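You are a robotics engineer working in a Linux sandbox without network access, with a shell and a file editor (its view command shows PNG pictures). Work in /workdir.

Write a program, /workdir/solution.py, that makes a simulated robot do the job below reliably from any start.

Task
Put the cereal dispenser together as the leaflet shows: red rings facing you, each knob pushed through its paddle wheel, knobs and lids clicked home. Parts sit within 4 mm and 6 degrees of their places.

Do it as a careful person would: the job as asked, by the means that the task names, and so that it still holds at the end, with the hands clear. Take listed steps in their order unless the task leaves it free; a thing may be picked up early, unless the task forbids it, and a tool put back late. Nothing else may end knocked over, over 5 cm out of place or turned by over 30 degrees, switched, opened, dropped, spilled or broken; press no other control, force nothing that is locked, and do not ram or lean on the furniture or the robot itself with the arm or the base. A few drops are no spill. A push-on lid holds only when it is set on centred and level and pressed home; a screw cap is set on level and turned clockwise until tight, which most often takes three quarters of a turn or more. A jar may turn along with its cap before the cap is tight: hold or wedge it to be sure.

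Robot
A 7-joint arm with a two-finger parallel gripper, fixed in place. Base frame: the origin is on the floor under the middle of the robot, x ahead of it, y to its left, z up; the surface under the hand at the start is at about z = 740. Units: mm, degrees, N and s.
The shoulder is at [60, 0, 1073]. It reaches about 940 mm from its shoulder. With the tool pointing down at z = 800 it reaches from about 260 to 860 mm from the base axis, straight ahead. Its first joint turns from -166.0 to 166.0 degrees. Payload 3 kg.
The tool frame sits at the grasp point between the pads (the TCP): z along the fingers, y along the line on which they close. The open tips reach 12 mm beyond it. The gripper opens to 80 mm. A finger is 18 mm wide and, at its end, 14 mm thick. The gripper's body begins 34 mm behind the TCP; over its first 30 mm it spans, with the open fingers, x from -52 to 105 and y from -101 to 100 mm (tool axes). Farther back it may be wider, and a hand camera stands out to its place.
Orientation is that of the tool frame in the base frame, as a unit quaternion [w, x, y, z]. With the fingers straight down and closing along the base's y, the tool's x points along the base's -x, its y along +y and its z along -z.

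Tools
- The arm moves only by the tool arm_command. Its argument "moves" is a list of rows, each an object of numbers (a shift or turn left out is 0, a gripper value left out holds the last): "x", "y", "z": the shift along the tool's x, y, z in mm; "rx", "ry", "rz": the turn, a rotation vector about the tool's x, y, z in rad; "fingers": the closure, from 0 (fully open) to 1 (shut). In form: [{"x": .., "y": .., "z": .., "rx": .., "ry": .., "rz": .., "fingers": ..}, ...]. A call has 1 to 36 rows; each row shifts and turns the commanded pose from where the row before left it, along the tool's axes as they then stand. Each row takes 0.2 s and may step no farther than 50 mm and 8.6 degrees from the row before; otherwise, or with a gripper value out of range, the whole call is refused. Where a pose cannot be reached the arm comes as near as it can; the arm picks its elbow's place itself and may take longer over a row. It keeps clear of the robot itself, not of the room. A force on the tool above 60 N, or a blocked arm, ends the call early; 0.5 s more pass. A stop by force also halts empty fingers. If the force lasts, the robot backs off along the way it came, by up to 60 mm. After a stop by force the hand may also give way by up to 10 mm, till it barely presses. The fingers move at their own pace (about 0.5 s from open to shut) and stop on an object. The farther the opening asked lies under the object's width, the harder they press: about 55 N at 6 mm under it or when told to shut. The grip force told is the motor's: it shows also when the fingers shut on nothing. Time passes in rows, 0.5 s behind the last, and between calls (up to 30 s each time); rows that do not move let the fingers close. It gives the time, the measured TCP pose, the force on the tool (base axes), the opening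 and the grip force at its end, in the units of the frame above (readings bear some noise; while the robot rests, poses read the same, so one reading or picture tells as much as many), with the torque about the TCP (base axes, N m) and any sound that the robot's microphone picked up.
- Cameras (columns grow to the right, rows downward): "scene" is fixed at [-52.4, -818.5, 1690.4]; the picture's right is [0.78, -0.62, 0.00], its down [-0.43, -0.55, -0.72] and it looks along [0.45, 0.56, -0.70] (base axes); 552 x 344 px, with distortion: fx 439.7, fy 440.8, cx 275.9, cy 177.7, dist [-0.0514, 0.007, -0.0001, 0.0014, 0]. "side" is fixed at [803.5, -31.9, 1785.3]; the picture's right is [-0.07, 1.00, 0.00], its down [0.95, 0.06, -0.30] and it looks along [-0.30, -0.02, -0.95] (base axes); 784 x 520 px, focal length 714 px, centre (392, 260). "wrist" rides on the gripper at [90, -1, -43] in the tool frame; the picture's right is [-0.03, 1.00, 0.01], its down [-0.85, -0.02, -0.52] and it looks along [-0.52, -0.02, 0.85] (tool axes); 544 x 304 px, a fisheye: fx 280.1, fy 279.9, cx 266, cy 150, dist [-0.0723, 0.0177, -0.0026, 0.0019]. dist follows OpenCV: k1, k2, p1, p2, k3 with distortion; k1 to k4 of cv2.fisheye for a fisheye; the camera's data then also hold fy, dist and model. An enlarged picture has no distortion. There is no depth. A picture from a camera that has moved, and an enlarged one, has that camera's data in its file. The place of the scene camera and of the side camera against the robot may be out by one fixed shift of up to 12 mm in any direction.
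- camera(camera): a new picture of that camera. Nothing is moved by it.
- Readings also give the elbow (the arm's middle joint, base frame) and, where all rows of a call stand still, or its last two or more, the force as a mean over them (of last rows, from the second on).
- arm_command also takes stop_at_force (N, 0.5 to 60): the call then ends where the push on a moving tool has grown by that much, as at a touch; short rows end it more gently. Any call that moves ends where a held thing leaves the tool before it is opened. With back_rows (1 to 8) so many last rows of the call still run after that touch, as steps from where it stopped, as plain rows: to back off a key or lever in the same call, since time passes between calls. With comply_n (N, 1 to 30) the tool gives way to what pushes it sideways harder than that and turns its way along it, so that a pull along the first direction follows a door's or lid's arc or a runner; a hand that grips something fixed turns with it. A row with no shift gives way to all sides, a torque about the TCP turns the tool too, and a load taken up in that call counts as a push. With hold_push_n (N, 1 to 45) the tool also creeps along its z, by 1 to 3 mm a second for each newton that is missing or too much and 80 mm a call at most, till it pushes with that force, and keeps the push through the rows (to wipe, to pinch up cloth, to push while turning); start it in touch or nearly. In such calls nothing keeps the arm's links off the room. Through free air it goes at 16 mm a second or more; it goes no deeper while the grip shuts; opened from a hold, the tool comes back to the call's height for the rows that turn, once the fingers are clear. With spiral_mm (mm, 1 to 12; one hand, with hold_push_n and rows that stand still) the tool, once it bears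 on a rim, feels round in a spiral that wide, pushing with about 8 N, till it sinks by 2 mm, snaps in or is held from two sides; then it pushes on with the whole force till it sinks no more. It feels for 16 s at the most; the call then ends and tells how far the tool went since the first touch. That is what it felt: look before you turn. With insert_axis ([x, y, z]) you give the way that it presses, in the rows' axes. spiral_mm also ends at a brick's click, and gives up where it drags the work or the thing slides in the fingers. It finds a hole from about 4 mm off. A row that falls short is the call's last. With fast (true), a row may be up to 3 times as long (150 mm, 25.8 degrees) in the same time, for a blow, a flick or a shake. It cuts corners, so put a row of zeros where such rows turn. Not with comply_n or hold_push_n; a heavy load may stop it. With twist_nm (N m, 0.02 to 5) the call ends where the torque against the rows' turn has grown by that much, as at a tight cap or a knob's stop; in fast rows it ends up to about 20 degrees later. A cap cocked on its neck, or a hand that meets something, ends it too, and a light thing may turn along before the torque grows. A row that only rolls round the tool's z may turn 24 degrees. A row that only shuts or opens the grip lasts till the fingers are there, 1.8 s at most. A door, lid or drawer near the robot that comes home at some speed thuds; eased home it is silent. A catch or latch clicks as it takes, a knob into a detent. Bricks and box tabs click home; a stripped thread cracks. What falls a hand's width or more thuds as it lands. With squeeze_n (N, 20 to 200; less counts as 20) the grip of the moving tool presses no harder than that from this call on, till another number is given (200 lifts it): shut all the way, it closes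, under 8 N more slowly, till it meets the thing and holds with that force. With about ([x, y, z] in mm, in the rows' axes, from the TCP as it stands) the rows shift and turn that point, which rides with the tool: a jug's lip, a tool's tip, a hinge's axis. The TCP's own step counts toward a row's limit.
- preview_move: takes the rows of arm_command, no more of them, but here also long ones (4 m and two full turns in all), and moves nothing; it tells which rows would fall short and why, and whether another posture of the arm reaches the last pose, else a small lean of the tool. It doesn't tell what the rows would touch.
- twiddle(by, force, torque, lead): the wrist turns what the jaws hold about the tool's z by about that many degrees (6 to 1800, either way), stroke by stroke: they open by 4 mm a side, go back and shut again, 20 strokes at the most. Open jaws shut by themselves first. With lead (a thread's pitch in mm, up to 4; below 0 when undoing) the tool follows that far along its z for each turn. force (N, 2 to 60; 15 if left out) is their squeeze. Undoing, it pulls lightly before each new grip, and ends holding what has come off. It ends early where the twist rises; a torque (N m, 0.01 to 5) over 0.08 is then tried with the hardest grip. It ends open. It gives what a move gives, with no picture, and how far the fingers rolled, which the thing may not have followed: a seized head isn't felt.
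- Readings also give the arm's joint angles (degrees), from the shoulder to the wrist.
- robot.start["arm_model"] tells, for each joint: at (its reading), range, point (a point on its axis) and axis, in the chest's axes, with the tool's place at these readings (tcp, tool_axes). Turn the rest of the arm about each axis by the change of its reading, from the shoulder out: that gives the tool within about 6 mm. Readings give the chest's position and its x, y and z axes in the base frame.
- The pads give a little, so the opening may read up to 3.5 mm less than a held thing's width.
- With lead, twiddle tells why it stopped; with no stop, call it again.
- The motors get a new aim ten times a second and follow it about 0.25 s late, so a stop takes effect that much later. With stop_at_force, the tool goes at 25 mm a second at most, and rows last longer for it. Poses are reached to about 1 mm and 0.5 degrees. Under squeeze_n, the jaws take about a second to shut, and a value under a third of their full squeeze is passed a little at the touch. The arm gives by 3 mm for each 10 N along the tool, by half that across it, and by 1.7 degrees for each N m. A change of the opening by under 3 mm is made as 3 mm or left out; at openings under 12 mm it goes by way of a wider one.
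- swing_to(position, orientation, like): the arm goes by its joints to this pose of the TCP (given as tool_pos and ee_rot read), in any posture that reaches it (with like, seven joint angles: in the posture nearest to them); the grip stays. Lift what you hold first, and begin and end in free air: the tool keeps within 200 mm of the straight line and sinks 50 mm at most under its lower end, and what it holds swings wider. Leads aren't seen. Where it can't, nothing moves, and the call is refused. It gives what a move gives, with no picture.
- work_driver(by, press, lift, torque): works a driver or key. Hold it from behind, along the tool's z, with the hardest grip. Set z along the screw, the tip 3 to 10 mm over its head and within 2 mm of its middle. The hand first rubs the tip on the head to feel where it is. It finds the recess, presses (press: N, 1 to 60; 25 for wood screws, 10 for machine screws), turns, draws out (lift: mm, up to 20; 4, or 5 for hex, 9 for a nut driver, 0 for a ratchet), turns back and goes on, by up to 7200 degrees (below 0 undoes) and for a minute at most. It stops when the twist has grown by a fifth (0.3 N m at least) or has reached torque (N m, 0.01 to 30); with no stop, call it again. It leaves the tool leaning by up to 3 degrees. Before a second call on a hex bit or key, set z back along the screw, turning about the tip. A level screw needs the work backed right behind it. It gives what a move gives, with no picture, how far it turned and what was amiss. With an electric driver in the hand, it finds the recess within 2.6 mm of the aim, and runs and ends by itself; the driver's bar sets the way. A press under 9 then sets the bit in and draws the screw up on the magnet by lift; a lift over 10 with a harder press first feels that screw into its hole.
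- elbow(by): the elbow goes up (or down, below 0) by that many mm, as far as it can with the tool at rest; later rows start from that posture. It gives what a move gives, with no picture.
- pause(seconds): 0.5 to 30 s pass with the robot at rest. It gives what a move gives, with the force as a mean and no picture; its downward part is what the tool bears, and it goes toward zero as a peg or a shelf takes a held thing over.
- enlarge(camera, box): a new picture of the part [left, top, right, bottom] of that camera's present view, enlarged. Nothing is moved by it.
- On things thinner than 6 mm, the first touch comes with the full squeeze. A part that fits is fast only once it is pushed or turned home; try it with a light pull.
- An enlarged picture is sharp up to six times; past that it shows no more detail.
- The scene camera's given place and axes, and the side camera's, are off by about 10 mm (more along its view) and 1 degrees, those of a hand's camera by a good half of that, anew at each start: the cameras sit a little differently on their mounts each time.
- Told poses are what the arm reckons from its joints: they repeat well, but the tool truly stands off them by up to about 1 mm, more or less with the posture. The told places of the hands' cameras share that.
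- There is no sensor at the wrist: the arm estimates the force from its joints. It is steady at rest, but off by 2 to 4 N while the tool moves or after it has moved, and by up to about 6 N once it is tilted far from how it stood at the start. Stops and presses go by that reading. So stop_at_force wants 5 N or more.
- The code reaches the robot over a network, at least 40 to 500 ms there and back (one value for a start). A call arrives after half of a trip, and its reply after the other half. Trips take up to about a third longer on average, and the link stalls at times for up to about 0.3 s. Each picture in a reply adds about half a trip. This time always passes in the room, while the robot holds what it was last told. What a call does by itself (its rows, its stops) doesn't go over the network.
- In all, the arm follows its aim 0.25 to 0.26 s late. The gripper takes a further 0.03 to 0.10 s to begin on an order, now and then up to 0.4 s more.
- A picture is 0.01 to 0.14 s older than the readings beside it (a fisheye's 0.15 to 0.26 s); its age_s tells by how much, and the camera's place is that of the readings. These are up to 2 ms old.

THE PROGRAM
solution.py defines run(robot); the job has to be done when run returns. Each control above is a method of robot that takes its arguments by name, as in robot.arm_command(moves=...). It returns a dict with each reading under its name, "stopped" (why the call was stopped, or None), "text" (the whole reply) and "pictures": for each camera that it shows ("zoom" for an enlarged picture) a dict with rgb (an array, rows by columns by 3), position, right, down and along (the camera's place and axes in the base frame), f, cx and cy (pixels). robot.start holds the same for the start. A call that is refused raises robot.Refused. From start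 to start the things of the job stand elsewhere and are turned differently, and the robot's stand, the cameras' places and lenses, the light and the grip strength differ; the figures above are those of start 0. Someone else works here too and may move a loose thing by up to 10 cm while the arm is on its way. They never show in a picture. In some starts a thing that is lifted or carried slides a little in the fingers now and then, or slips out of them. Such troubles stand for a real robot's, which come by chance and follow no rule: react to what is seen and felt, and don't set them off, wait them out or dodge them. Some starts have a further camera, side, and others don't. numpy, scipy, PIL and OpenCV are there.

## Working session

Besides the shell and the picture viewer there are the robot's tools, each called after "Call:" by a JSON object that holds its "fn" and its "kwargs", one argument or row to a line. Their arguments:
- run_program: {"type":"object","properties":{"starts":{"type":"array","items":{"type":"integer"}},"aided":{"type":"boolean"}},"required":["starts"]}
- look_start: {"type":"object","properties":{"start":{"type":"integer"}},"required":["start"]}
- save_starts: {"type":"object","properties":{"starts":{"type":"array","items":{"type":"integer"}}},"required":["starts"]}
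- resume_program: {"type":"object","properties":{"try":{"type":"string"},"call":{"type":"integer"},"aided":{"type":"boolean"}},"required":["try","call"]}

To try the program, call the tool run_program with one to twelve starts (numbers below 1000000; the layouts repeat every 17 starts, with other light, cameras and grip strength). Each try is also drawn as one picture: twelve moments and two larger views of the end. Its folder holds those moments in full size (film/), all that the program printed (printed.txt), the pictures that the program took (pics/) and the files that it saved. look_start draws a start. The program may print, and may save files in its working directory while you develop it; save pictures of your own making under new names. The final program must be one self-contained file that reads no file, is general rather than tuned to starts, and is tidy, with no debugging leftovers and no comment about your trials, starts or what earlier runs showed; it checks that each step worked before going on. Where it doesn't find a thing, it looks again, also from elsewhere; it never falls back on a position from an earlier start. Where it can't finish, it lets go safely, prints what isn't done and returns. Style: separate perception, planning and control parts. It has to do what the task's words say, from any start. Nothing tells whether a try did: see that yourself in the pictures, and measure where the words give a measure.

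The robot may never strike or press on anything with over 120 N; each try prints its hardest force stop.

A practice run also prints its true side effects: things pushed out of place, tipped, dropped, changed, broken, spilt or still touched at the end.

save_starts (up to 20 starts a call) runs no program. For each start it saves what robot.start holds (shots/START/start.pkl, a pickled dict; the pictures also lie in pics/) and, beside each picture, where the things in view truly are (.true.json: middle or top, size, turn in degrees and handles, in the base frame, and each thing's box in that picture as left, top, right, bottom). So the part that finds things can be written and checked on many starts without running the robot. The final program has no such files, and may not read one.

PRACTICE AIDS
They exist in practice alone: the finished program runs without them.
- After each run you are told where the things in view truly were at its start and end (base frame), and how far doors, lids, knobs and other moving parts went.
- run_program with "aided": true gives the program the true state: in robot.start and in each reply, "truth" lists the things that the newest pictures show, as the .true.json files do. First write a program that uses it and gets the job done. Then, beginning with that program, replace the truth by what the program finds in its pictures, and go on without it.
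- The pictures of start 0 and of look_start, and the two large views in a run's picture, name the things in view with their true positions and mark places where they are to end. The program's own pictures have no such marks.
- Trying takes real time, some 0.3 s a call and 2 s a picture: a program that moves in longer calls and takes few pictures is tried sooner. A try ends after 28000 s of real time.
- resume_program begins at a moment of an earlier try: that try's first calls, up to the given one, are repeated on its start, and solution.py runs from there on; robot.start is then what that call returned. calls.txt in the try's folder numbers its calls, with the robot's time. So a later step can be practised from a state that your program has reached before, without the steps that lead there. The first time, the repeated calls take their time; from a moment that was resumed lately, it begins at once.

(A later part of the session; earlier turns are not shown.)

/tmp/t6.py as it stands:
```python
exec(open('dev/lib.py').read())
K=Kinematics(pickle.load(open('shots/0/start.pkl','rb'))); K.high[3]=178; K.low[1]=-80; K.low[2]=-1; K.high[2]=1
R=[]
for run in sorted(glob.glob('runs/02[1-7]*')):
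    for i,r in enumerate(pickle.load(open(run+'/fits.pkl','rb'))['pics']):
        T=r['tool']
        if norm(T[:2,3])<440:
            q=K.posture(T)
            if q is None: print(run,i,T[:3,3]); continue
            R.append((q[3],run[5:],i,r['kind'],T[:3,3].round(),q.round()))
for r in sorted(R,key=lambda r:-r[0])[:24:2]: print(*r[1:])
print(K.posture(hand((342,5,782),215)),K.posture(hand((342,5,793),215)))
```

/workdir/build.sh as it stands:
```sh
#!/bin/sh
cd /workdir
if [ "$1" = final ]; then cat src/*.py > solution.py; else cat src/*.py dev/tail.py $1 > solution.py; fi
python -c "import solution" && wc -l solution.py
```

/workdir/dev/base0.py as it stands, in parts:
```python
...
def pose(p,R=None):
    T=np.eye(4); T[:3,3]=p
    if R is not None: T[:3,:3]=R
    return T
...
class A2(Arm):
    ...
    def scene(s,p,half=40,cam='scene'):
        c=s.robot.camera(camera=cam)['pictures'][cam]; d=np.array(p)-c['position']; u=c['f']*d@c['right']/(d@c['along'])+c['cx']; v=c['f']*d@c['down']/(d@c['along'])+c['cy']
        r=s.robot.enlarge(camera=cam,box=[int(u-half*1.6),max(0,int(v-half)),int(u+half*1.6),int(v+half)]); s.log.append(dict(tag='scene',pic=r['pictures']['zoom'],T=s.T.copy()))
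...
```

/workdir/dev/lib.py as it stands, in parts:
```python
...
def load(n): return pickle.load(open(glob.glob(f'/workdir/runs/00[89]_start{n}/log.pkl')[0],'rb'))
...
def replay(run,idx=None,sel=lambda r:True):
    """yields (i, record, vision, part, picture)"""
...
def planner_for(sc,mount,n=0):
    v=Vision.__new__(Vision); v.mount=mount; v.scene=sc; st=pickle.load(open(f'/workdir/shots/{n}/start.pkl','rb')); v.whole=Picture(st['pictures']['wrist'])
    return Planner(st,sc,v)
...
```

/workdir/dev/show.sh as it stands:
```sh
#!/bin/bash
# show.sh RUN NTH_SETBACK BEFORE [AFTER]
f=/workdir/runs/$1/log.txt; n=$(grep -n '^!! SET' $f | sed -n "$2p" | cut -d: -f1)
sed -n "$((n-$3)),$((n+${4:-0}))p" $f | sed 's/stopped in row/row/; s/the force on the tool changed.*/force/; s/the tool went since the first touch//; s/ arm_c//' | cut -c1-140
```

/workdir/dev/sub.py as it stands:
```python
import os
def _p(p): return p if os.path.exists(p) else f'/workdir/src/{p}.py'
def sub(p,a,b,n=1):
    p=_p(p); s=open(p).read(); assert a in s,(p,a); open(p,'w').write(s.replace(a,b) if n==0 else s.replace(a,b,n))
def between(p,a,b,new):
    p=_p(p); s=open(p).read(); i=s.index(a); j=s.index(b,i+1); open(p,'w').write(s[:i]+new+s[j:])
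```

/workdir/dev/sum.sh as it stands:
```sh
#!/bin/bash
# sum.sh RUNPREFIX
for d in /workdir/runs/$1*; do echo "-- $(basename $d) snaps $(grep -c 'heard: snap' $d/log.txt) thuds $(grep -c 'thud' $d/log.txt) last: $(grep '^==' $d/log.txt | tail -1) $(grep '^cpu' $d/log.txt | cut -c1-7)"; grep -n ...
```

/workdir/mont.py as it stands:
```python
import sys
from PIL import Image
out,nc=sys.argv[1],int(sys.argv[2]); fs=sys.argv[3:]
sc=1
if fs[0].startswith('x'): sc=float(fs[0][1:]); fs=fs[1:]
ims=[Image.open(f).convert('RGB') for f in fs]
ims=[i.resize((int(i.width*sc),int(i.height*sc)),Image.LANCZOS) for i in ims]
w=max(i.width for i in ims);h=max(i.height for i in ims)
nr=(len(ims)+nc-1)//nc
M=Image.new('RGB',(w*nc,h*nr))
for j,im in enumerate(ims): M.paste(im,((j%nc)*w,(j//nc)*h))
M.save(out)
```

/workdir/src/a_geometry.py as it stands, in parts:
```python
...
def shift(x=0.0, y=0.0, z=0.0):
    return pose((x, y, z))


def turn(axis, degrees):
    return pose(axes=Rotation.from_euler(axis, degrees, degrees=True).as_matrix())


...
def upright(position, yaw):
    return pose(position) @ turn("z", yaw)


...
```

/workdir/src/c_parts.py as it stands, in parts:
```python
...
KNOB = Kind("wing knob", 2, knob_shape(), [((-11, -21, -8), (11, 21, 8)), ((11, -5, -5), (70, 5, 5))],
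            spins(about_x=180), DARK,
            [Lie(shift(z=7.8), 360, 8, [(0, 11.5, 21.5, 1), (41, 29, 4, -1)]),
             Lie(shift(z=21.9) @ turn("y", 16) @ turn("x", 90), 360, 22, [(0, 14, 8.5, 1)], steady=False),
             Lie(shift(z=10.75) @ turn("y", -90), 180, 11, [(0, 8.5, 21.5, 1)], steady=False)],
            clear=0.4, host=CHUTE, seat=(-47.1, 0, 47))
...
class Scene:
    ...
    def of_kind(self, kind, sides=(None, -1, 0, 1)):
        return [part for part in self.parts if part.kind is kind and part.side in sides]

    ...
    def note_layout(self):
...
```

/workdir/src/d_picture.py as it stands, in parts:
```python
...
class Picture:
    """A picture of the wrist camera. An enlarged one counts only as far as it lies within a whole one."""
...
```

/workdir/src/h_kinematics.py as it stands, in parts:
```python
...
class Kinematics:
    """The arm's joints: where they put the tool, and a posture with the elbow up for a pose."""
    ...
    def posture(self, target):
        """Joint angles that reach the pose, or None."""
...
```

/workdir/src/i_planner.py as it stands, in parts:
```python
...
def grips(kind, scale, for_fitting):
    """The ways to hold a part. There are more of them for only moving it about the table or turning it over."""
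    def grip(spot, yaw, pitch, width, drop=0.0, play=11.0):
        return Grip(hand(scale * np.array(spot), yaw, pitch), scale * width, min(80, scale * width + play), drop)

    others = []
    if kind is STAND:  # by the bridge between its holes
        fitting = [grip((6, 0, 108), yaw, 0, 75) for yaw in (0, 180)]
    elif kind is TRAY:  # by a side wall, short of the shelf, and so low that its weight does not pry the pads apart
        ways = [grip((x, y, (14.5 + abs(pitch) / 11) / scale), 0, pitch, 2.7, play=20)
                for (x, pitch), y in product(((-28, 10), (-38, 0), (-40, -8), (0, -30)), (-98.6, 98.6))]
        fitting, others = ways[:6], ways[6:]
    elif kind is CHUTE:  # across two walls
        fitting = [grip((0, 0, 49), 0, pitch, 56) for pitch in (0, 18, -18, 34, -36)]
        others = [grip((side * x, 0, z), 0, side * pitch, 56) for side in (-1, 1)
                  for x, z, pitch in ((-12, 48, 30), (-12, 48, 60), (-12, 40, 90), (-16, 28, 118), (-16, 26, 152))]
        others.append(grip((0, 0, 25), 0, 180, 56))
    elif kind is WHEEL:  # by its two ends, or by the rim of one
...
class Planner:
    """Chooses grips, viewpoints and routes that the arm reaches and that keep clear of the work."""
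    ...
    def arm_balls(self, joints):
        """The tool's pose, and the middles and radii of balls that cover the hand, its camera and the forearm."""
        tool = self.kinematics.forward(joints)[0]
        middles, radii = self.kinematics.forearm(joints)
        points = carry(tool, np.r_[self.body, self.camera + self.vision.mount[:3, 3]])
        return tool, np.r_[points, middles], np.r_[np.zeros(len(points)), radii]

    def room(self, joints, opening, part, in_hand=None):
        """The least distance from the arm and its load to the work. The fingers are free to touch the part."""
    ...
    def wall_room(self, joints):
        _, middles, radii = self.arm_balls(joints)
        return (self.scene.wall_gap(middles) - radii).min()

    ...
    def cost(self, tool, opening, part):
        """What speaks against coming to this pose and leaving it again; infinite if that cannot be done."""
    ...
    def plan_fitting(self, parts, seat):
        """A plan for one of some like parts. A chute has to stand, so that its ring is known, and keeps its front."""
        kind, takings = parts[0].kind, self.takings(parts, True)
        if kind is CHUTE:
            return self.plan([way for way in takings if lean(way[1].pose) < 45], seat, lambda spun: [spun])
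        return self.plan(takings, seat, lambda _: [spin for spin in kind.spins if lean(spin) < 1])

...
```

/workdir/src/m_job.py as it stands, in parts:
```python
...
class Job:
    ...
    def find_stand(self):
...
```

```bash
cd /workdir && ls runs/07[1-7]*/fits.pkl | tr '\n' ' ' | sed 's/runs.//g; s/.fits.pkl//g'; echo; grep "chute sup" runs/077_start260/log.txt | tail -4 | cut -c1-110; grep -n -A32 "== wing knob 1" runs/073_start243/log.txt | sed 's/ arm_c//' | cut -c1-260 | head -34; cat > /tmp/t4.py <<'E'
exec(open('/workdir/dev/lib.py').read())
st=pickle.load(open('/workdir/shots/5/start.pkl','rb'))
k=Kinematics(st); print(k.low,k.high)
for yaw in (-4,-2,-1,0,1,2,4):
    seat=upright((627,242,837),yaw)@pose(1.055*np.array(KNOB.seat)); T=seat@grips(KNOB,1.055,True)[0].tool
    print(yaw,[k.posture(P) for P in (T,shift(z=85)@T)])
E
python /tmp/t4.py
```

```text
071_start237 071_start242 073_start246 074_start243 077_start256 077_start258 077_start263 077_start264 
    o35 chute sup 0.79 [0.3 0.1 0.2 0.  0.  0.1] at [273.5 450.2 738.3] 31.6
    o41 chute sup 0.80 [-0.1  0.4 -0.2  0.2  0.3  0.1] at [626.3 242.9 837.8] -0.2
    o44 chute sup 0.68 [-0.2 -0.2 -0.2  0.   0.   0.1] at [625.5 124.6 837.8] -0.3
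    o54 chute sup 0.73 [ 0.5  0.2 -0.3  0.   0.   0.1] at [626.8 242.8 837.7] -0.3
236:== wing knob 1
237-  302 t512 fetch/pick  [626.8, 242.3, 1005.8] F [0.5, 0.1, 0.0] w 79.9  
238-  303 t517 travel/swing swing  [438.7, -216.1, 988.4] F [0.4, -0.6, 0.2] w 79.9 q3=-53 
239-  304 t524 hover/travel stop12 [439.0, -215.8, 838.7] F [-0.1, -1.0, 1.6] w 79.9 q3=-123 
240-    o62 wing knob sup 0.64 [ 1.2  1.4 -0.5  0.   0.   0.2] at [ 437.6 -215.1  747.2] 10.6
241-  308 t527 fetch/pick  [438.9, -216.5, 838.5] F [-0.7, -0.1, 1.7] w 55.1 q3=-123 
242-  309 t530 pick/creep stop8 [439.7, -215.3, 792.7] F [1.6, -0.7, 2.6] w 55.1 q3=-135 
243-    o63 wing knob sup 0.62 [ 0.   0.  -0.3  0.   0.  -0. ] at [ 437.6 -215.1  746.9] 10.6
244-  312 t535 fetch/pick stop8 [439.8, -215.4, 751.8] F [-1.2, -0.2, 1.2] w 55.1 q3=-142 
245-  313 t537 fetch/pick  [439.8, -215.3, 751.9] F [-1.2, -0.2, 1.2] w 43.2 q3=-142 
246-  314 t538 pick/back_off  [439.5, -215.3, 796.9] F [-0.3, -0.2, -0.7] w 43.2 q3=-132 
247-!! REFUSED swing_to {'position': array([578.8, 208. , 948. ]), 'orientation': array([-0.,  1., -0., -0.]), 'like': array([  21.8,   10.9,    0. ,  124. ,    0. ,   45.1, -157.6])} it found no way there; nothing moved from [94.0, -27.2, -132.2, 144.4, -51.3
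248-  315 t540 travel/swing swing  [505.5, -208.3, 883.7] F [0.1, 0.2, -0.7] w 43.2 q3=-114 
249-  316 t542 travel/swing swing  [553.4, -177.4, 959.1] F [-0.1, -1.3, 0.7] w 43.2 q3=-94 
250-  317 t544 travel/swing swing  [586.4, -124.2, 1010.8] F [-1.0, -1.3, -0.6] w 43.2 q3=-74 
251-  318 t545 travel/swing swing  [608.0, -52.4, 1030.9] F [0.2, -2.6, 0.5] w 43.2 q3=-55 
252-  319 t547 travel/swing swing  [615.8, 30.0, 1020.5] F [0.1, -1.9, -0.9] w 43.2 q3=-50 
253-  320 t548 travel/swing swing  [606.5, 117.3, 987.0] F [1.3, -1.3, 0.5] w 43.2 q3=-17 
254-  321 t550 travel/swing swing  [578.6, 208.2, 947.8] F [0.4, -1.9, 0.2] w 43.2  
255-    o64 chute sup 0.51 [ 1.2 -0.6 -0.2  0.   0.   0.1] at [627.5 241.9 838.6] -0.5
256-    o65 wing knob* sup 0.67 [-0.1 -0.1  0.2  0.1 -0.   0.1] at [576.8 207.8 942.9] -0.7
257-    o66 wing knob* sup 0.67 [-0.1 -0.   0.3  0.  -0.1  0. ] at [576.8 207.8 942.9] -0.7
258-  325 t554 install/fit_knob  [507.5, 242.7, 938.1] F [0.9, -1.7, 0.3] w 43.2  
259-  326 t557 hold_at/creep stop8 [515.2, 242.1, 893.1] F [-0.7, -0.6, 0.3] w 43.2  
260-    o67 wing knob* sup 0.67 [-0.2  0.   0.1  0.1 -0.1  0. ] at [512.8 242.2 888.1] -0.4
261-    o68 wing knob* sup 0.68 [-0.2  0.   0.1  0.  -0.2  0. ] at [512.8 242.2 888.1] -0.4
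262-  329 t560 hold_at/creep stop8 [515.1, 242.2, 893.2] F [-0.7, -0.5, 0.3] w 43.2  
263-  330 t567 fit_knob/slide_in stop6 [580.8, 242.1, 893.7] F [-2.7, 0.7, 1.0] w 43.2  heard: snap
264-  331 t568 fit_knob/press_home  [580.8, 242.1, 893.7] F [-2.4, 0.5, 0.7] w 43.2  
265-  332 t569 fit_knob/release  [581.6, 241.5, 893.4] F [-0.4, 0.2, -0.4] w 54.1  
266-  333 t570 install/back_off  [581.6, 241.8, 933.3] F [0.8, -0.4, 0.2] w 54.1  
267-  334 t572 hover/travel  [581.2, 242.1, 963.3] F [0.4, -1.3, -0.6] w 54.1  
268-  335 t573 travel/swing swing  [581.3, 242.2, 978.0] F [0.8, -0.1, -1.3] w 54.1  
[-159.  -62.  -55.   36. -159.  -28. -204.] [159.  94.  55. 169. 159. 174. 114.]
-4 [array([  25.27,   18.9 ,   -0.  ,  122.04,   -0.  ,   39.06, -150.73]), array([  25.27,   10.67,    0.  ,  119.43,   -0.  ,   49.91, -150.73])]
-2 [array([  25.12,   18.79,   -0.  ,  122.21,   -0.  ,   39.  , -152.87]), array([  25.12,   10.54,   -0.  ,  119.6 ,   -0.  ,   49.86, -152.87])]
-1 [array([  25.05,   18.74,   -0.  ,  122.29,   -0.  ,   38.97, -153.95]), array([  25.05,   10.49,   -0.  ,  119.68,   -0.  ,   49.83, -153.95])]
0 [array([  24.97,   18.69,   -0.  ,  122.37,   -0.  ,   38.94, -155.02]), array([  24.97,   10.43,   -0.  ,  119.76,   -0.  ,   49.81, -155.02])]
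1 [array([  24.9 ,   18.64,   -0.  ,  122.45,   -0.  ,   38.91, -156.1 ]), array([  24.9 ,   10.38,   -0.  ,  119.83,   -0.  ,   49.79, -156.1 ])]
2 [array([  24.82,   18.6 ,   -0.  ,  122.52,   -0.  ,   38.89, -157.17]), array([  24.82,   10.33,   -0.  ,  119.9 ,   -0.  ,   49.77, -157.17])]
4 [array([  24.67,   18.51,   -0.  ,  122.65,   -0.  ,   38.84, -159.33]), array([  24.67,   10.23,   -0.  ,  120.04,   -0.  ,   49.73, -159.33])]
```

```bash
cd /workdir && grep -n "^wall" runs/077_start260/log.txt runs/073_start243/log.txt; grep " sup \|  id " runs/077_start260/log.txt | head -22 | sed 's/\[ *-*0\. .*\] at/at/' | cut -c1-80 | paste - - ; sed -n '304,326p' runs/077_start260/log.txt | cut -c1-130;  cat > /tmp/t4.py <<'E'
exec(open('/workdir/dev/lib.py').read())
(i,r,v,part,p),=replay('074_start243',[0]); sc=v.scene
print(sc.scale,sc.table,[(p.kind.name,p.side) for p in sc.parts])
w=[l.split() for l in open('/workdir/runs/077_start260/log.txt') if l.startswith('wall')][0]; sc.wall=turn('z',float(w[1]))@shift(y=float(w[3]))
a,b=sc.of_kind(KNOB); a.side=b.side=None; a.pose=upright((344.3,-59,746.8),-15.8); b.pose=upright((436.8,-215.4,746.6),-51.3)
sc.note_layout(); pl=planner_for(sc,v.mount,5); g=grips(KNOB,sc.scale,True)[0]
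for T in (sc.seat(KNOB,1)@g.tool,sc.seat(KNOB,-1)@g.tool,b.pose@g.tool):
    q=pl.kinematics.posture(T); print(pl.cost(T,g.opening,b),q,pl.room(q,g.opening,b),pl.wall_room(q))
E
python /tmp/t4.py
```

```text
runs/077_start260/log.txt:18:wall 9.8 robot 534
runs/073_start243/log.txt:18:wall 9.0 robot 542
    o1 hopper sup 0.65 at [648.  411.4 737.6] 4.5	   id hopper True lie 0 lean 0 floor -0
    o3 hopper sup 0.51 at [524.  412.2 738.2] 85.8	   id hopper True lie 0 lean 0 floor 0
    o5 chute sup 0.80 at [303.8 289.5 737.8] 39.9	   id chute True lie 0 lean 0 floor -0
    o7 chute sup 0.80 at [273.1 450.6 738. ] 31.6	   id chute True lie 0 lean 0 floor 0
    o9 paddle wheel sup 0.71 at [394.8 366.4 769.8] 171.5	   id paddle wheel True lie 0 lean 0 floor 0
    o11 paddle wheel sup 0.68 at [407.6 449.5 769.1] -8.4	   id paddle wheel True lie 0 lean 0 floor -0
    o13 lid sup 0.61 at [661.9 -54.1 737.6] 18.1	   id lid True lie 0 lean 0 floor -0
    o15 lid sup 0.66 at [ 622.9 -203.1  738. ] 5.7	   id lid True lie 0 lean 0 floor 0
    o17 crumb tray sup 0.37 at [367.7 115.  737.9] 14.4	   id crumb tray True lie 0 lean 0 floor 0
    o19 wing knob sup 0.51 at [344.3 -59.  746.8] -15.8	   id wing knob True lie 0 lean 0 floor 1
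    o21 wing knob sup 0.64 at [ 436.8 -215.4  746.6] 10.6	   id wing knob True lie 0 lean 0 floor 0
== wing knob 1
  401 t817 rearrange/pick arm_c  [376.8, 1.4, 1031.1] F [0.6, -2.0, 0.3] w 79.9  
  402 t819 travel/swing swing  [438.7, -215.5, 837.7] F [-0.7, -1.6, 0.8] w 79.9  
    o79 wing knob sup 0.81 [-0.4 -0.5  0.2  0.   0.   0. ] at [ 436.6 -216.1  747. ] 10.6
  406 t823 rearrange/pick arm_c  [438.6, -215.2, 837.6] F [-0.9, -1.2, 0.3] w 55.1  
  407 t826 pick/creep arm_c stop8 [438.6, -216.3, 792.0] F [-1.3, -1.9, -0.4] w 55.1  
    o80 wing knob sup 0.82 [-0.1 -0.3  0.   0.   0.  -0. ] at [ 436.6 -216.4  747. ] 10.6
  410 t832 rearrange/pick arm_c stop8 [439.0, -216.1, 751.7] F [-1.0, -1.9, 0.4] w 55.1  
  411 t834 rearrange/pick arm_c sque20 [438.9, -216.0, 751.9] F [-1.0, -1.8, 0.4] w 43.7  
  412 t835 rearrange/pick arm_c sque200 [438.9, -216.0, 751.9] F [-1.0, -1.8, 0.4] w 43.4  
  413 t837 pick/back_off arm_c  [438.8, -215.8, 796.7] F [0.1, -2.6, -1.8] w 43.4  
  414 t840 travel/swing swing  [438.3, -217.2, 812.3] F [-0.4, -2.7, -0.4] w 43.4  
    o81 wing knob* sup 0.88 [-0.1 -0.2  0.1  0.  -0.1  0. ] at [ 436.6 -215.4  807.3] -51.4
    o82 wing knob* sup 0.92 [ 1.4 -0.2 -1.2 -0.  -8.5 -0. ] at [ 436.1 -214.8  808.3] -51.3
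  418 t845 put_down/creep arm_c stop8 [437.3, -216.8, 781.1] F [-0.8, -1.4, 0.5] w 43.4  
  419 t848 rearrange/put_down arm_c stop8 [438.0, -217.9, 752.2] F [0.3, -2.3, 0.4] w 43.4  stopped in row 13: the force on the to
  420 t850 put_down/release arm_c  [438.0, -218.0, 751.8] F [0.1, -2.0, 1.2] w 54.4  
  421 t851 put_down/back_off arm_c  [437.6, -217.3, 792.6] F [-0.8, -2.6, -1.3] w 54.4  
  422 t853 fetch/rearrange arm_c  [437.8, -217.4, 792.3] F [-1.3, -1.4, -0.9] w 79.9  
  423 t855 travel/swing swing  [456.0, -110.7, 1044.6] F [-0.7, -2.7, -1.1] w 79.9  
  426 t861 travel/swing swing  [339.4, -179.9, 1044.5] F [0.4, -1.6, -0.7] w 79.9  
    o84 wing knob sup 0.62 [-0. -0.  0.  0.  0. -0.] at [ 436.8 -215.5  746.4] -51.3
   id wing knob True lie 0 lean 0 floor 0
1.050802506387534 739.0668411550839 [('hopper', None), ('chute', -1), ('chute', 1), ('paddle wheel', 1), ('paddle wheel', -1), ('lid', None), ('lid', None), ('crumb tray', 0), ('wing knob', 1), ('wing knob', -1), ('hopper', None), ('stand', 0)]
4.421104461477588 [  24.89   18.64   -0.    122.2    -0.     39.16 -154.64] 7.968700356125417 287.4299911022247
4.542839037943108 [  13.32   13.4    -0.    130.35   -0.     36.24 -166.57] 7.968635459358005 383.87848310257414
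2.3835782150045395 [ -29.88   24.68   -0.    146.42   -0.      8.91 -158.58] 43.77381640304782 651.2576291021793
```

Call:
{"fn": "save_starts", "kwargs": {
  "starts": [260,255,256,257,258,259,261,262,263,264,265,266,243,244,245,246,247,248,249,250]
}}

```text
shots/260: start.pkl, pics/000_scene.true.json, pics/000_wrist.true.json, pics/000_side.true.json
shots/255: start.pkl, pics/000_scene.true.json, pics/000_wrist.true.json, pics/000_side.true.json
shots/256: start.pkl, pics/000_scene.true.json, pics/000_wrist.true.json, pics/000_side.true.json
shots/257: start.pkl, pics/000_scene.true.json, pics/000_wrist.true.json, pics/000_side.true.json
shots/258: start.pkl, pics/000_scene.true.json, pics/000_wrist.true.json, pics/000_side.true.json
shots/259: start.pkl, pics/000_scene.true.json, pics/000_wrist.true.json, pics/000_side.true.json
shots/261: start.pkl, pics/000_scene.true.json, pics/000_wrist.true.json, pics/000_side.true.json
shots/262: start.pkl, pics/000_scene.true.json, pics/000_wrist.true.json, pics/000_side.true.json
shots/263: start.pkl, pics/000_scene.true.json, pics/000_wrist.true.json, pics/000_side.true.json
shots/264: start.pkl, pics/000_scene.true.json, pics/000_wrist.true.json, pics/000_side.true.json
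shots/265: start.pkl, pics/000_scene.true.json, pics/000_wrist.true.json, pics/000_side.true.json
shots/266: start.pkl, pics/000_scene.true.json, pics/000_wrist.true.json, pics/000_side.true.json
shots/243: start.pkl, pics/000_scene.true.json, pics/000_wrist.true.json, pics/000_side.true.json
shots/244: start.pkl, pics/000_scene.true.json, pics/000_wrist.true.json, pics/000_side.true.json
shots/245: start.pkl, pics/000_scene.true.json, pics/000_wrist.true.json, pics/000_side.true.json
shots/246: start.pkl, pics/000_scene.true.json, pics/000_wrist.true.json, pics/000_side.true.json
shots/247: start.pkl, pics/000_scene.true.json, pics/000_wrist.true.json, pics/000_side.true.json
shots/248: start.pkl, pics/000_scene.true.json, pics/000_wrist.true.json, pics/000_side.true.json
shots/249: start.pkl, pics/000_scene.true.json, pics/000_wrist.true.json, pics/000_side.true.json
shots/250: start.pkl, pics/000_scene.true.json, pics/000_wrist.true.json, pics/000_side.true.json
```

```bash
cd /workdir && cat >> /tmp/t4.py <<'E'
out=[]
for f in glob.glob('/workdir/shots/*/start.pkl'):
    st=pickle.load(open(f,'rb')); T=pose(st['tool_pos'],Rotation.from_quat(np.roll(st['ee_rot'],-1)).as_matrix())
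    pl.vision.mount=m=inv(T)@Picture(st['pictures']['wrist']).told
    q=pl.kinematics.posture(sc.seat(KNOB,1)@g.tool)
    out.append((round(m[2,3],1),f.split('/')[-2],round(m[0,3],1),round(pl.room(q,g.opening,b),1)))
print(' | '.join(' '.join(map(str,o)) for o in sorted(out,reverse=True)))
E
python /tmp/t4.py | tail -1
```

```text
-40.8 28 85.2 8.0 | -40.9 5 82.0 8.0 | -40.9 247 84.3 8.0 | -41.0 6 90.2 8.0 | -41.1 8 88.6 8.0 | -41.3 23 82.8 8.0 | -41.3 22 84.2 8.0 | -41.3 15 88.1 8.0 | -41.4 24 90.0 8.0 | -41.5 1 86.2 8.0 | -41.6 11 88.3 8.0 | -41.7 21 82.9 8.0 | -41.8 259 90.1 8.0 | -41.9 19 87.1 8.0 | -42.2 256 89.0 8.0 | -42.3 244 88.9 8.0 | -42.4 31 83.1 8.0 | -42.4 26 90.8 8.0 | -42.5 257 83.1 8.0 | -42.7 17 93.5 8.0 | -42.8 245 92.3 8.0 | -42.8 0 90.2 8.0 | -43.1 264 86.2 8.0 | -43.3 27 90.0 8.0 | -43.3 16 83.5 8.0 | -43.4 260 84.1 8.0 | -43.5 29 92.0 8.0 | -43.6 255 92.8 8.0 | -43.6 13 83.9 8.0 | -43.7 263 89.6 8.0 | -43.8 4 84.8 8.0 | -44.0 7 83.4 8.0 | -44.1 261 92.4 8.0 | -44.4 262 85.0 8.0 | -44.4 249 85.8 8.0 | -44.6 30 85.0 8.0 | -44.8 248 91.8 8.0 | -45.4 49 86.4 8.0 | -45.6 9 91.3 8.0 | -45.7 32 92.4 8.0 | -45.7 258 87.3 8.0 | -45.8 250 92.9 8.0 | -45.8 18 84.9 8.0 | -45.9 2 84.6 8.0 | -46.1 12 93.2 8.0 | -46.2 265 93.0 8.0 | -46.3 246 92.7 8.0 | -46.5 33 87.3 8.0 | -46.6 48 93.0 8.0 | -46.7 20 86.1 8.0 | -46.7 10 89.2 8.0 | -46.8 37 87.6 8.0 | -46.8 266 93.0 8.0 | -46.8 25 90.6 8.0 | -46.9 3 89.4 8.0 | -47.1 243 91.0 8.0 | -47.5 14 94.4 8.0
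```

```bash
cd /workdir && sed -n '10,12p' /tmp/t4.py >/dev/null; head -9 /tmp/t4.py | sed 's/planner_for(sc,v.mount,5)/planner_for(sc,v.mount,260)/' > /tmp/t5.py; cat >> /tmp/t5.py <<'E'
print(pl.kinematics.low,pl.kinematics.high,pl.kinematics.zero)
print(pl.plan_fitting([a,b],sc.seat(KNOB,1)) is not None)
E
python /tmp/t5.py | tail -5; sed -n '163,240p' runs/077_start260/log.txt | grep " sup " | cut -c1-110; grep "stand sup" runs/077_start260/log.txt | head -4 | cut -c1-110; sed -n '255,279p' runs/077_start260/log.txt | grep " sup \| id " | sed 's/\[ *-*0\. .*\] at/at/' | cut -c1-110
```

```text
4.4210878635573 [  24.9    18.67    0.    122.17    0.     39.16 -154.64] 7.96863216170825 287.4300598869098
4.542762786234728 [  13.34   13.43    0.    130.32    0.     36.25 -166.57] 7.968690416124694 383.89011380500733
2.3842363037811563 [ -29.85   24.7     0.    146.4     0.01    8.91 -158.57] 43.7742171830572 651.2748254596365
[-159.  -62.  -55.   36. -159.  -28. -204.] [159.  94.  55. 169. 159. 174. 114.] [ 26.36 -19.75   1.61 140.33   0.69  59.47  27.55]
True
    o42 paddle wheel sup 0.77 [-0.1  0.6  0.2  0.   0.  -0. ] at [394.8 365.8 770.1] 171.5
    o43 paddle wheel sup 0.71 [-0.1 -0.2  0.   0.   0.   0. ] at [395.  366.  770.1] 171.5
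    o44 chute sup 0.68 [-0.2 -0.2 -0.2  0.   0.   0.1] at [625.5 124.6 837.8] -0.3
    o45 paddle wheel* sup 0.79 [-0.2 -0.1  0.1  0.  -0.4 -0.4] at [626.2 124.4 982.1] 179.8
    o46 paddle wheel* sup 0.80 [-0.1 -0.1  0.  -0.  -0.8 -0.6] at [626.1 124.4 982.3] -180.0
    o47 paddle wheel* sup 0.79 [ 0.1 -0.1  0.   0.   0.3  0.2] at [624.8 125.  932. ] 179.6
    o48 paddle wheel* sup 0.79 [-0.1 -0.   0.1  0.   0.7  0.3] at [625.  125.  931.7] 179.5
    o49 paddle wheel* sup 0.69 [-0.1  0.   0.   0.   0.  -0.1] at [625.  124.9 912.8] 179.7
    o50 paddle wheel* sup 0.70 [ 0.   0.  -0.   0.  -0.  -0.2] at [624.9 125.  912.9] 179.8
    o51 paddle wheel sup 0.74 [-0.2  0.1 -0.1  0.  -0.  -0.4] at [625.3 124.7 887.1] -0.6
    o52 paddle wheel sup 0.76 [-0.  -0.6  0.6  0.   0.  -0.1] at [407.5 449.  769.6] -8.5
    o53 paddle wheel sup 0.70 [-0.1 -0.1  0.3  0.   0.   0.1] at [407.3 448.9 769.9] -8.4
    o54 chute sup 0.73 [ 0.5  0.2 -0.3  0.   0.   0.1] at [626.8 242.8 837.7] -0.3
    o55 paddle wheel* sup 0.80 [-0.4 -0.1  0.3  0.   0.2 -0.4] at [626.4 242.5 982. ] -0.2
    o56 paddle wheel* sup 0.80 [-0.7 -0.1  0.4  0.1  0.7 -0.5] at [626.8 242.5 981.7] -0.1
    o57 paddle wheel* sup 0.81 [-0.1 -0.   0.   0.   0.1  0.2] at [626.7 242.9 931.9] -0.4
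    o58 paddle wheel* sup 0.82 [-0.2 -0.   0.1  0.   0.2  0.2] at [626.7 242.8 931.8] -0.5
    o59 paddle wheel* sup 0.70 [ 0.1  0.  -0.1 -0.1 -0.1 -0.2] at [626.3 243.  913.8] -0.2
    o60 paddle wheel* sup 0.70 [ 0.2  0.  -0.1  0.  -0.2 -0.3] at [626.2 243.  913.8] -0.1
    o61 paddle wheel sup 0.76 [-0.  -0.7 -0.3  0.1 -0.  -0.2] at [626.8 242.1 886.8] -0.5
    o24 stand sup 0.41 [ 1.  -0.4  0.2  0.   0.  -0. ] at [624.7 183.3 738.1] -0.3
    o28 stand sup 0.39 [-1.5 -0.   0.7  0.   0.  -0.1] at [623.2 183.3 738.7] -0.4
    o36 stand sup 0.48 [ 0.2  0.4 -0.6  0.   0.   0.1] at [623.3 183.7 738.1] -0.3
    o64 stand sup 0.46 [-0.4  0.   0.   0.   0.   0.1] at [623.4 183.9 737.9] -0.4
    o64 stand sup 0.46 [-0.4  0.   0.   0.   0.   0.1] at [623.4 183.9 737.9] -0.4
    o66 hopper sup 0.66 at [647.7 411.5 737.9] 4.5
   id hopper True lie 0 lean 0 floor 0
    o68 hopper sup 0.48 at [524.1 412.4 738.2] 85.7
   id hopper True lie 0 lean 0 floor 0
    o70 lid sup 0.61 at [661.7 -54.5 738. ] 18.1
   id lid True lie 0 lean 0 floor 0
    o72 lid sup 0.66 at [ 622.9 -203.2  737.7] 5.7
   id lid True lie 0 lean 0 floor -0
```

```bash
cd /workdir && sed -i 's/(14.5 + abs(pitch) \/ 11)/(15.8 + abs(pitch) \/ 11)/' src/i_planner.py && cat > /tmp/x.py <<'E'

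def run(robot):
    job=Job(robot); job.find_stand(); print(np.round(job.vision.mount,4).tolist(),job.vision.told_mount[:3,3],job.scene.scale)
E
./build.sh /tmp/x.py; python - <<'E'
import pickle,glob,numpy as np
o=[]
for f in sorted(glob.glob('/workdir/runs/0[4-7]*/fits.pkl')):
    try: r=pickle.load(open(f,'rb'))['pics'][0]; o.append(r['mount'][:3,3])
    except Exception: pass
o=np.array(o); print(len(o),np.round(np.percentile(o,[0,5,50,95,100],axis=0),1))
E
```

```text
2114 solution.py
64 [[ 72.2 -11.7 -58. ]
 [ 81.4  -7.9 -53.5]
 [ 90.5  -0.3 -46. ]
 [ 98.3   9.3 -35.7]
 [ 99.4  14.  -30.2]]
```

Call:
{"fn": "run_program", "kwargs": {
  "starts": [260],
  "aided": true
}}

```text
start 260: the program ran to its end; ended at 42 s after 27 calls; force stops 0; side effects: none; picture: runs/079_start260/film.png
truly, at the start (base frame, mm): dispenser stand middle [624.0, 183.0, 798.0], turned -90.0 degrees; crumb tray middle [369.0, 113.0, 747.0], turned -76.0 degrees; chute middle [304.0, 290.0, 769.0], turned -50.0 degrees; paddle wheel middle [408.0, 449.0, 769.0], turned 81.0 degrees; clear hopper middle [525.0, 412.0, 809.0], turned -94.0 degrees; chute middle [274.0, 451.0, 769.0], turned -58.0 degrees; paddle wheel middle [395.0, 366.0, 769.0], turned 81.0 degrees; clear hopper middle [648.0, 411.0, 809.0], turned 4.0 degrees; wing knob middle [374.0, -68.0, 746.0], turned -106.0 degrees; square lid middle [662.0, -55.0, 756.0], turned -162.0 degrees; wing knob middle [468.0, -211.0, 746.0], turned -79.0 degrees; square lid middle [623.0, -204.0, 756.0], turned -174.0 degrees; wheel rest middle [402.0, 408.0, 745.0], turned -99.0 degrees
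truly, at the end (base frame, mm): dispenser stand middle [624.0, 183.0, 798.0], turned -90.0 degrees; crumb tray middle [369.0, 113.0, 747.0], turned -76.0 degrees; chute middle [304.0, 290.0, 769.0], turned -50.0 degrees; paddle wheel middle [408.0, 449.0, 769.0], turned 81.0 degrees; clear hopper middle [525.0, 412.0, 809.0], turned -94.0 degrees; chute middle [274.0, 451.0, 769.0], turned -58.0 degrees; paddle wheel middle [395.0, 366.0, 769.0], turned 81.0 degrees; clear hopper middle [648.0, 411.0, 809.0], turned 4.0 degrees; wing knob middle [374.0, -68.0, 746.0], turned -106.0 degrees; square lid middle [662.0, -55.0, 756.0], turned -162.0 degrees; wing knob middle [468.0, -211.0, 746.0], turned -79.0 degrees; square lid middle [623.0, -204.0, 756.0], turned -174.0 degrees; leaflet middle [875.0, 11.0, 870.0], turned -80.0 degrees
[[-0.0487, -0.8456, -0.5316, 77.3001], [0.9986, -0.0303, -0.0432, -8.929], [0.0204, -0.533, 0.8459, -31.0662], [0.0, 0.0, 0.0, 1.0]] [ 84.1  -5.6 -43.4] 1.050213055567452
```

```bash
cd /workdir && head -6 /tmp/t5.py > /tmp/t6.py; cat >> /tmp/t6.py <<'E'
pl.vision.mount=pl.vision.mount.copy(); pl.vision.mount[:3,3]=(77.3,-8.9,-31.1); pl.vision.told_mount=shift(84.1,-5.6,-43.4)
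pl=Planner(pickle.load(open('/workdir/shots/260/start.pkl','rb')),sc,pl.vision)
T=sc.seat(KNOB,1)@g.tool; print(pl.cost(T,g.opening,b),pl.room(pl.kinematics.posture(T),g.opening,b))
E
python /tmp/t6.py | tail -1; cat > /tmp/e.py <<'E'
exec(open('/workdir/dev/sub.py').read())
sub('i_planner','self.camera + self.vision.mount[:3, 3]','self.camera + self.vision.told_mount[:3, 3]')
E
python /tmp/e.py; sed -i 's/v=Vision.__new__(Vision); v.mount=mount; v.scene=sc;/v=Vision.__new__(Vision); v.mount=mount; v.told_mount=shift(88,0,-44); v.scene=sc;/' dev/lib.py; python /tmp/t6.py | tail -1
dev/sum.sh 077_start255; dev/show.sh 077_start255 1 44 0 | cut -c1-125 | grep -v "hold_at/creep\|pause"
```

```text
inf 0.0
4.4210878635573 7.96863216170825
-- 077_start255 snaps 4 thuds 0 last: == lid -1 cpu 122
380:fit_hopper/lower the hopper does not go into its seat
534:fit_lid/lower the lid does not go into its seat
609:fit_hopper/lower the hopper does not go into its seat
  410 t626 pick/creep stop8 [639.0, 273.7, 898.5] F [1.8, 0.4, -2.3] w 16.5  
    o85 hopper sup 0.42 [ 0.   0.5 -1.3  0.   0.  -0. ] at [668.8 302.1 739.1] 43.5
  413 t630 fetch/pick stop8 [638.8, 273.1, 858.0] F [0.8, 1.0, -0.7] w 16.5  
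  414 t632 fetch/pick sque20 [638.7, 273.0, 858.0] F [0.2, 0.0, -0.9] w 3.0  
  415 t634 fetch/pick sque200 [638.7, 273.0, 858.0] F [-0.2, 0.3, -1.0] w 3.0  
  416 t635 pick/back_off  [638.2, 273.3, 902.6] F [2.0, 1.1, -5.0] w 3.0  
  417 t636 bring/travel  [630.4, 221.3, 902.5] F [0.7, -0.2, -3.5] w 3.0  
  418 t640 travel/swing swing  [649.8, -5.9, 1103.7] F [0.0, 2.0, -3.8] w 3.0  
    o86 chute sup 0.61 [ 1.1 -1.  -0.3  0.   0.   1.7] at [611.5 -48.4 836.2] -4.7
    o87 hopper* sup 0.67 [-0.5  0.  -0.2 -0.1  0.3 -0. ] at [645.1 -46.4 984.8] -96.5
    o88 hopper* sup 0.69 [-4.7 -0.   7.   0.1  1.1  0. ] at [647.6 -47.3 977.7] -96.5
  422 t644 lower/creep stop8 [614.2, -6.6, 1103.6] F [1.6, 0.0, -5.0] w 3.0  
    o89 hopper* sup 0.64 [-0.  -0.  -0.1 -0.1 -0.   0. ] at [611.8 -48.3 904.9] -94.7
    o90 hopper* sup 0.65 [ 0.1 -0.3 -0.4 -0.4 -0.  -0.1] at [611.8 -48.1 905.1] -94.6
  427 t652 lower/set_in  [614.3, -7.6, 1020.8] F [1.0, -0.3, -2.0] w 3.0  
  428 t653 lower/set_in stop12 comp3 [615.2, -6.0, 1014.8] F [-1.0, -0.2, -0.6] w 3.0  row 6: force
  429 t670 lower/set_in hold12 spir4 [619.9, -6.9, 1013.7] F [-2.9, 4.8, 7.3] w 3.0  : [4.2, -0.8, -1.1]
    o91 hopper* sup 0.64 [ 0.1  0.1 -0.  -0.3 -0.1 -0. ] at [618.8 -48.7 895.4] -91.5
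    o92 hopper* sup 0.64 [ 0.1 -0.  -0.2 -0.4 -0.1 -0.1] at [618.8 -48.6 895.5] -91.5
  432 t673 fit_hopper/lower  [619.1, -8.0, 1019.1] F [1.1, 0.0, -4.8] w 3.0  
    o93 hopper* sup 0.62 [ 0.  -0.1 -0.1  0.3  0.  -0. ] at [611.1 -50.7 902.1] -94.8
    o94 hopper* sup 0.62 [ 0.1  0.  -0.1  0.5  0.  -0. ] at [611.1 -50.9 902.2] -94.8
  437 t678 lower/set_in  [614.2, -7.4, 1017.4] F [2.1, -0.8, -2.3] w 3.0  
  438 t679 lower/set_in stop12 comp3 [614.7, -6.7, 1014.1] F [1.0, 0.2, -1.3] w 3.0  row 5: force
  439 t696 lower/set_in hold12 spir4 [616.7, -10.9, 1013.5] F [1.5, 2.0, 3.6] w 3.0  : [1.6, -4.5, -0.3]
    o95 hopper* sup 0.65 [0.  0.2 0.  0.1 0.1 0. ] at [614.7 -55.  895.8] -94.1
    o96 hopper* sup 0.65 [ 0.1  0.1 -0.1 -0.   0.1 -0. ] at [614.7 -54.9 895.8] -94.1
  442 t699 fit_hopper/lower  [616.3, -11.0, 1020.0] F [0.4, 0.8, -6.9] w 3.0  
    o97 hopper* sup 0.63 [ 0.  -0.2 -0.2 -0.2  0.  -0. ] at [611.  -48.6 902. ] -94.4
    o98 hopper* sup 0.64 [ 0.1 -0.5 -0.5 -0.4  0.  -0.1] at [610.9 -48.4 902.1] -94.3
  447 t703 lower/set_in  [613.7, -6.6, 1017.7] F [1.0, -0.2, -2.8] w 3.0  
  448 t705 lower/set_in stop12 comp3 [614.8, -5.4, 1014.4] F [0.1, 1.3, -2.2] w 3.0  row 6: force
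  449 t722 lower/set_in hold12 spir4 [612.8, 0.7, 1011.4] F [1.4, 1.2, 4.9] w 3.0  : [-2.2, 5.9, -2.9]
    o99 hopper* sup 0.65 [-0.  -0.2 -0.1  0.5 -0.2 -0. ] at [614.5 -47.3 895.7] -94.6
    o100 hopper* sup 0.65 [ 0.1 -0.3 -0.2  0.5 -0.3 -0.1] at [614.5 -47.3 895.8] -94.6
  452 t725 fit_hopper/lower  [612.3, 1.0, 1020.1] F [0.5, 1.2, -4.6] w 3.0  
!! SETBACK fit_hopper/lower the hopper does not go into its seat
```

```bash
cd /workdir && sed -n '235,700p' runs/077_start255/log.txt | grep -n "^==\|chute sup\|stand sup\|hopper sup.* at \[ *6[01][0-9]\|^!!\|slide_in\|press_home\|tap_home" | sed 's/ arm_c//; s/stopped in row/row/' | cut -c1-128; cd runs/077_start255; python /workdir/mont.py /tmp/m.png 4 x0.7 $(grep -h "chute sup" log.txt | awk '{print substr($1,2)}' | awk '$1>72{printf "o%03d.jpg ",$1}' | head -4)
```

```text
6:== wing knob 1
21:    o64 chute sup 0.73 [ 1.2  0.4  0.3  0.   0.  -0.1] at [610.5 -47.3 836.5] -6.4
29:  331 t491 fit_knob/slide_in stop6 [564.4, -42.3, 890.3] F [-0.6, 0.3, -2.6] w 41.2  
30:  332 t493 fit_knob/press_home stop10 [570.9, -42.4, 890.0] F [-4.2, 3.2, -1.4] w 41.2  heard: snap
31:  333 t493 fit_knob/press_home  [570.6, -42.4, 890.0] F [2.5, 1.8, -3.0] w 41.2  
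37:== wing knob -1
50:    o71 chute sup 0.63 [ 2.5  0.7 -0.1  0.   0.  -1.6] at [ 600.4 -158.8  836.4] -7.5
58:  362 t549 fit_knob/slide_in stop6 [554.8, -152.4, 890.1] F [-1.0, 0.7, -2.1] w 41.2  
59:  363 t551 fit_knob/press_home stop10 [561.1, -154.4, 889.8] F [-4.5, 0.0, -3.1] w 41.2  heard: snap
60:  364 t552 fit_knob/press_home  [561.0, -154.4, 889.7] F [-0.1, 0.9, -3.3] w 41.2  
66:== hopper -1
79:    o78 chute sup 0.75 [ 5.7 -0.8  0.1  0.   0.   0.1] at [ 605.9 -160.4  836.5] -7.4
94:    o83 hopper sup 0.53 [-0.5 -0.1 -0.1  0.1  0.3  0.3] at [ 605.5 -160.4  889.3] -7.1
95:== hopper 1
111:    o86 chute sup 0.61 [ 1.1 -1.  -0.3  0.   0.   1.7] at [611.5 -48.4 836.2] -4.7
146:!! SETBACK fit_hopper/lower the hopper does not go into its seat
161:    o103 stand sup 0.35 [0.3 0.3 0.  0.  0.  0.5] at [ 609.1 -104.   740.5] -5.5
163:    o104 hopper sup 0.45 [-10.   -1.   -4.   -0.8   1.9  -0.5] at [ 604.8 -161.2  884.9] -7.3
165:    o105 hopper sup 0.49 [-2.9 -0.9  0.1 -0.5 -0.1 -0.4] at [ 611.8 -162.   889. ] -7.2
184:== hopper 1
200:    o114 chute sup 0.75 [-1.2  0.4  0.4  0.   0.  -1.7] at [618.  -48.8 836.2] -5.8
215:    o119 hopper sup 0.50 [ 1.1  3.5 -2.   2.9 -0.2  0.1] at [619.5 -45.4 887. ] -5.7
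216:== lid 1
230:    o122 hopper sup 0.72 [0.3 0.1 0.4 0.  0.  0.1] at [618.3 -48.7 889.5] -5.7
240:  561 t910 fit_lid/press_home stop22 [618.6, -48.7, 1045.0] F [-0.4, -1.1, 1.1] w 21.8  row 7: the force on the tool changed
241:  562 t913 fit_lid/press_home stop34 [619.3, -48.9, 1044.1] F [-3.8, 1.5, 29.2] w 21.8  heard: snap
242:  563 t914 fit_lid/press_home  [619.1, -48.8, 1044.1] F [1.0, 1.5, -1.9] w 21.8  
248:== lid -1
263:    o129 hopper sup 0.54 [ 0.8  0.7 -2.8  0.   0.  -0.3] at [ 615.7 -160.9  886.2] -7.1
300:!! SETBACK fit_lid/lower the lid does not go into its seat
313:    o146 stand sup 0.35 [0.1 0.1 0.  0.  0.  0.1] at [ 608.6 -104.1  740.5] -5.4
315:    o147 hopper sup 0.55 [-8.  -1.6  3.  -0.8  0.1  0.9] at [ 607.1 -161.5  889.2] -6.2
317:    o148 hopper sup 0.62 [-4.  -1.   1.4 -1.2 -1.2  0.6] at [ 611.2 -161.4  887.6] -6.4
319:    o149 hopper sup 0.66 [-4.5  0.3 -2.4  0.5 -0.5  1. ] at [ 610.8 -160.1  883.7] -6.0
322:    o151 hopper sup 0.54 [ 0. -0.  0.  0.  0. -0.] at [ 607.3 -159.6  889.5] -6.1
328:== hopper -1
331:    o154 hopper sup 0.58 [ 0.1 -0.5 -0.1 -0.  -0.   0.1] at [ 607.3 -160.2  889.4] -6.0
334:    o155 hopper sup 0.50 [ 0.3  0.  -0.2 -0.  -0.   0.1] at [ 607.6 -160.2  889.1] -5.9
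340:    o156 chute sup 0.49 [-3.1 -0.   0.   0.   0.   0.8] at [ 611.3 -161.2  836.1] -5.9
375:!! SETBACK fit_hopper/lower the hopper does not go into its seat
387:    o173 stand sup 0.38 [-0.4 -0.2  0.   0.   0.  -0.3] at [ 608.3 -104.3  740.5] -5.8
390:    o175 hopper sup 0.51 [-0. -0. -0.  0. -0.  0.] at [ 607.  -160.5  889.1] -4.8
396:== hopper -1
399:    o178 hopper sup 0.47 [ 0.   0.   0.6  0.   0.  -0.2] at [ 607.  -160.5  889.7] -5.0
402:    o179 hopper sup 0.53 [-0.1 -0.  -0.4  0.   0.  -0.1] at [ 607.  -160.5  889.3] -5.1
408:    o180 chute sup 0.77 [-4.1  0.7 -0.2  0.   0.   0.6] at [ 606.6 -160.2  835.9] -5.7
427:    o187 hopper sup 0.58 [ 0.7 -0.1 -1.9  0.1  0.1  2.1] at [ 607.3 -160.4  886.9] -3.6
428:== lid -1
443:    o190 hopper sup 0.73 [0.4 0.4 0.6 0.  0.  2.2] at [ 607.  -159.9  889.4] -3.5
453:  791 t1367 fit_lid/press_home stop20 [607.4, -159.7, 1046.6] F [0.2, -0.4, 0.5] w 21.8  row 6: the force on the tool change
454:  792 t1370 fit_lid/press_home stop34 [607.0, -159.9, 1045.4] F [0.1, -1.4, -1.9] w 21.8  heard: snap | row 10: the force on
455:  793 t1371 fit_lid/press_home  [606.3, -159.5, 1045.4] F [2.5, -1.1, -2.4] w 21.8  
```

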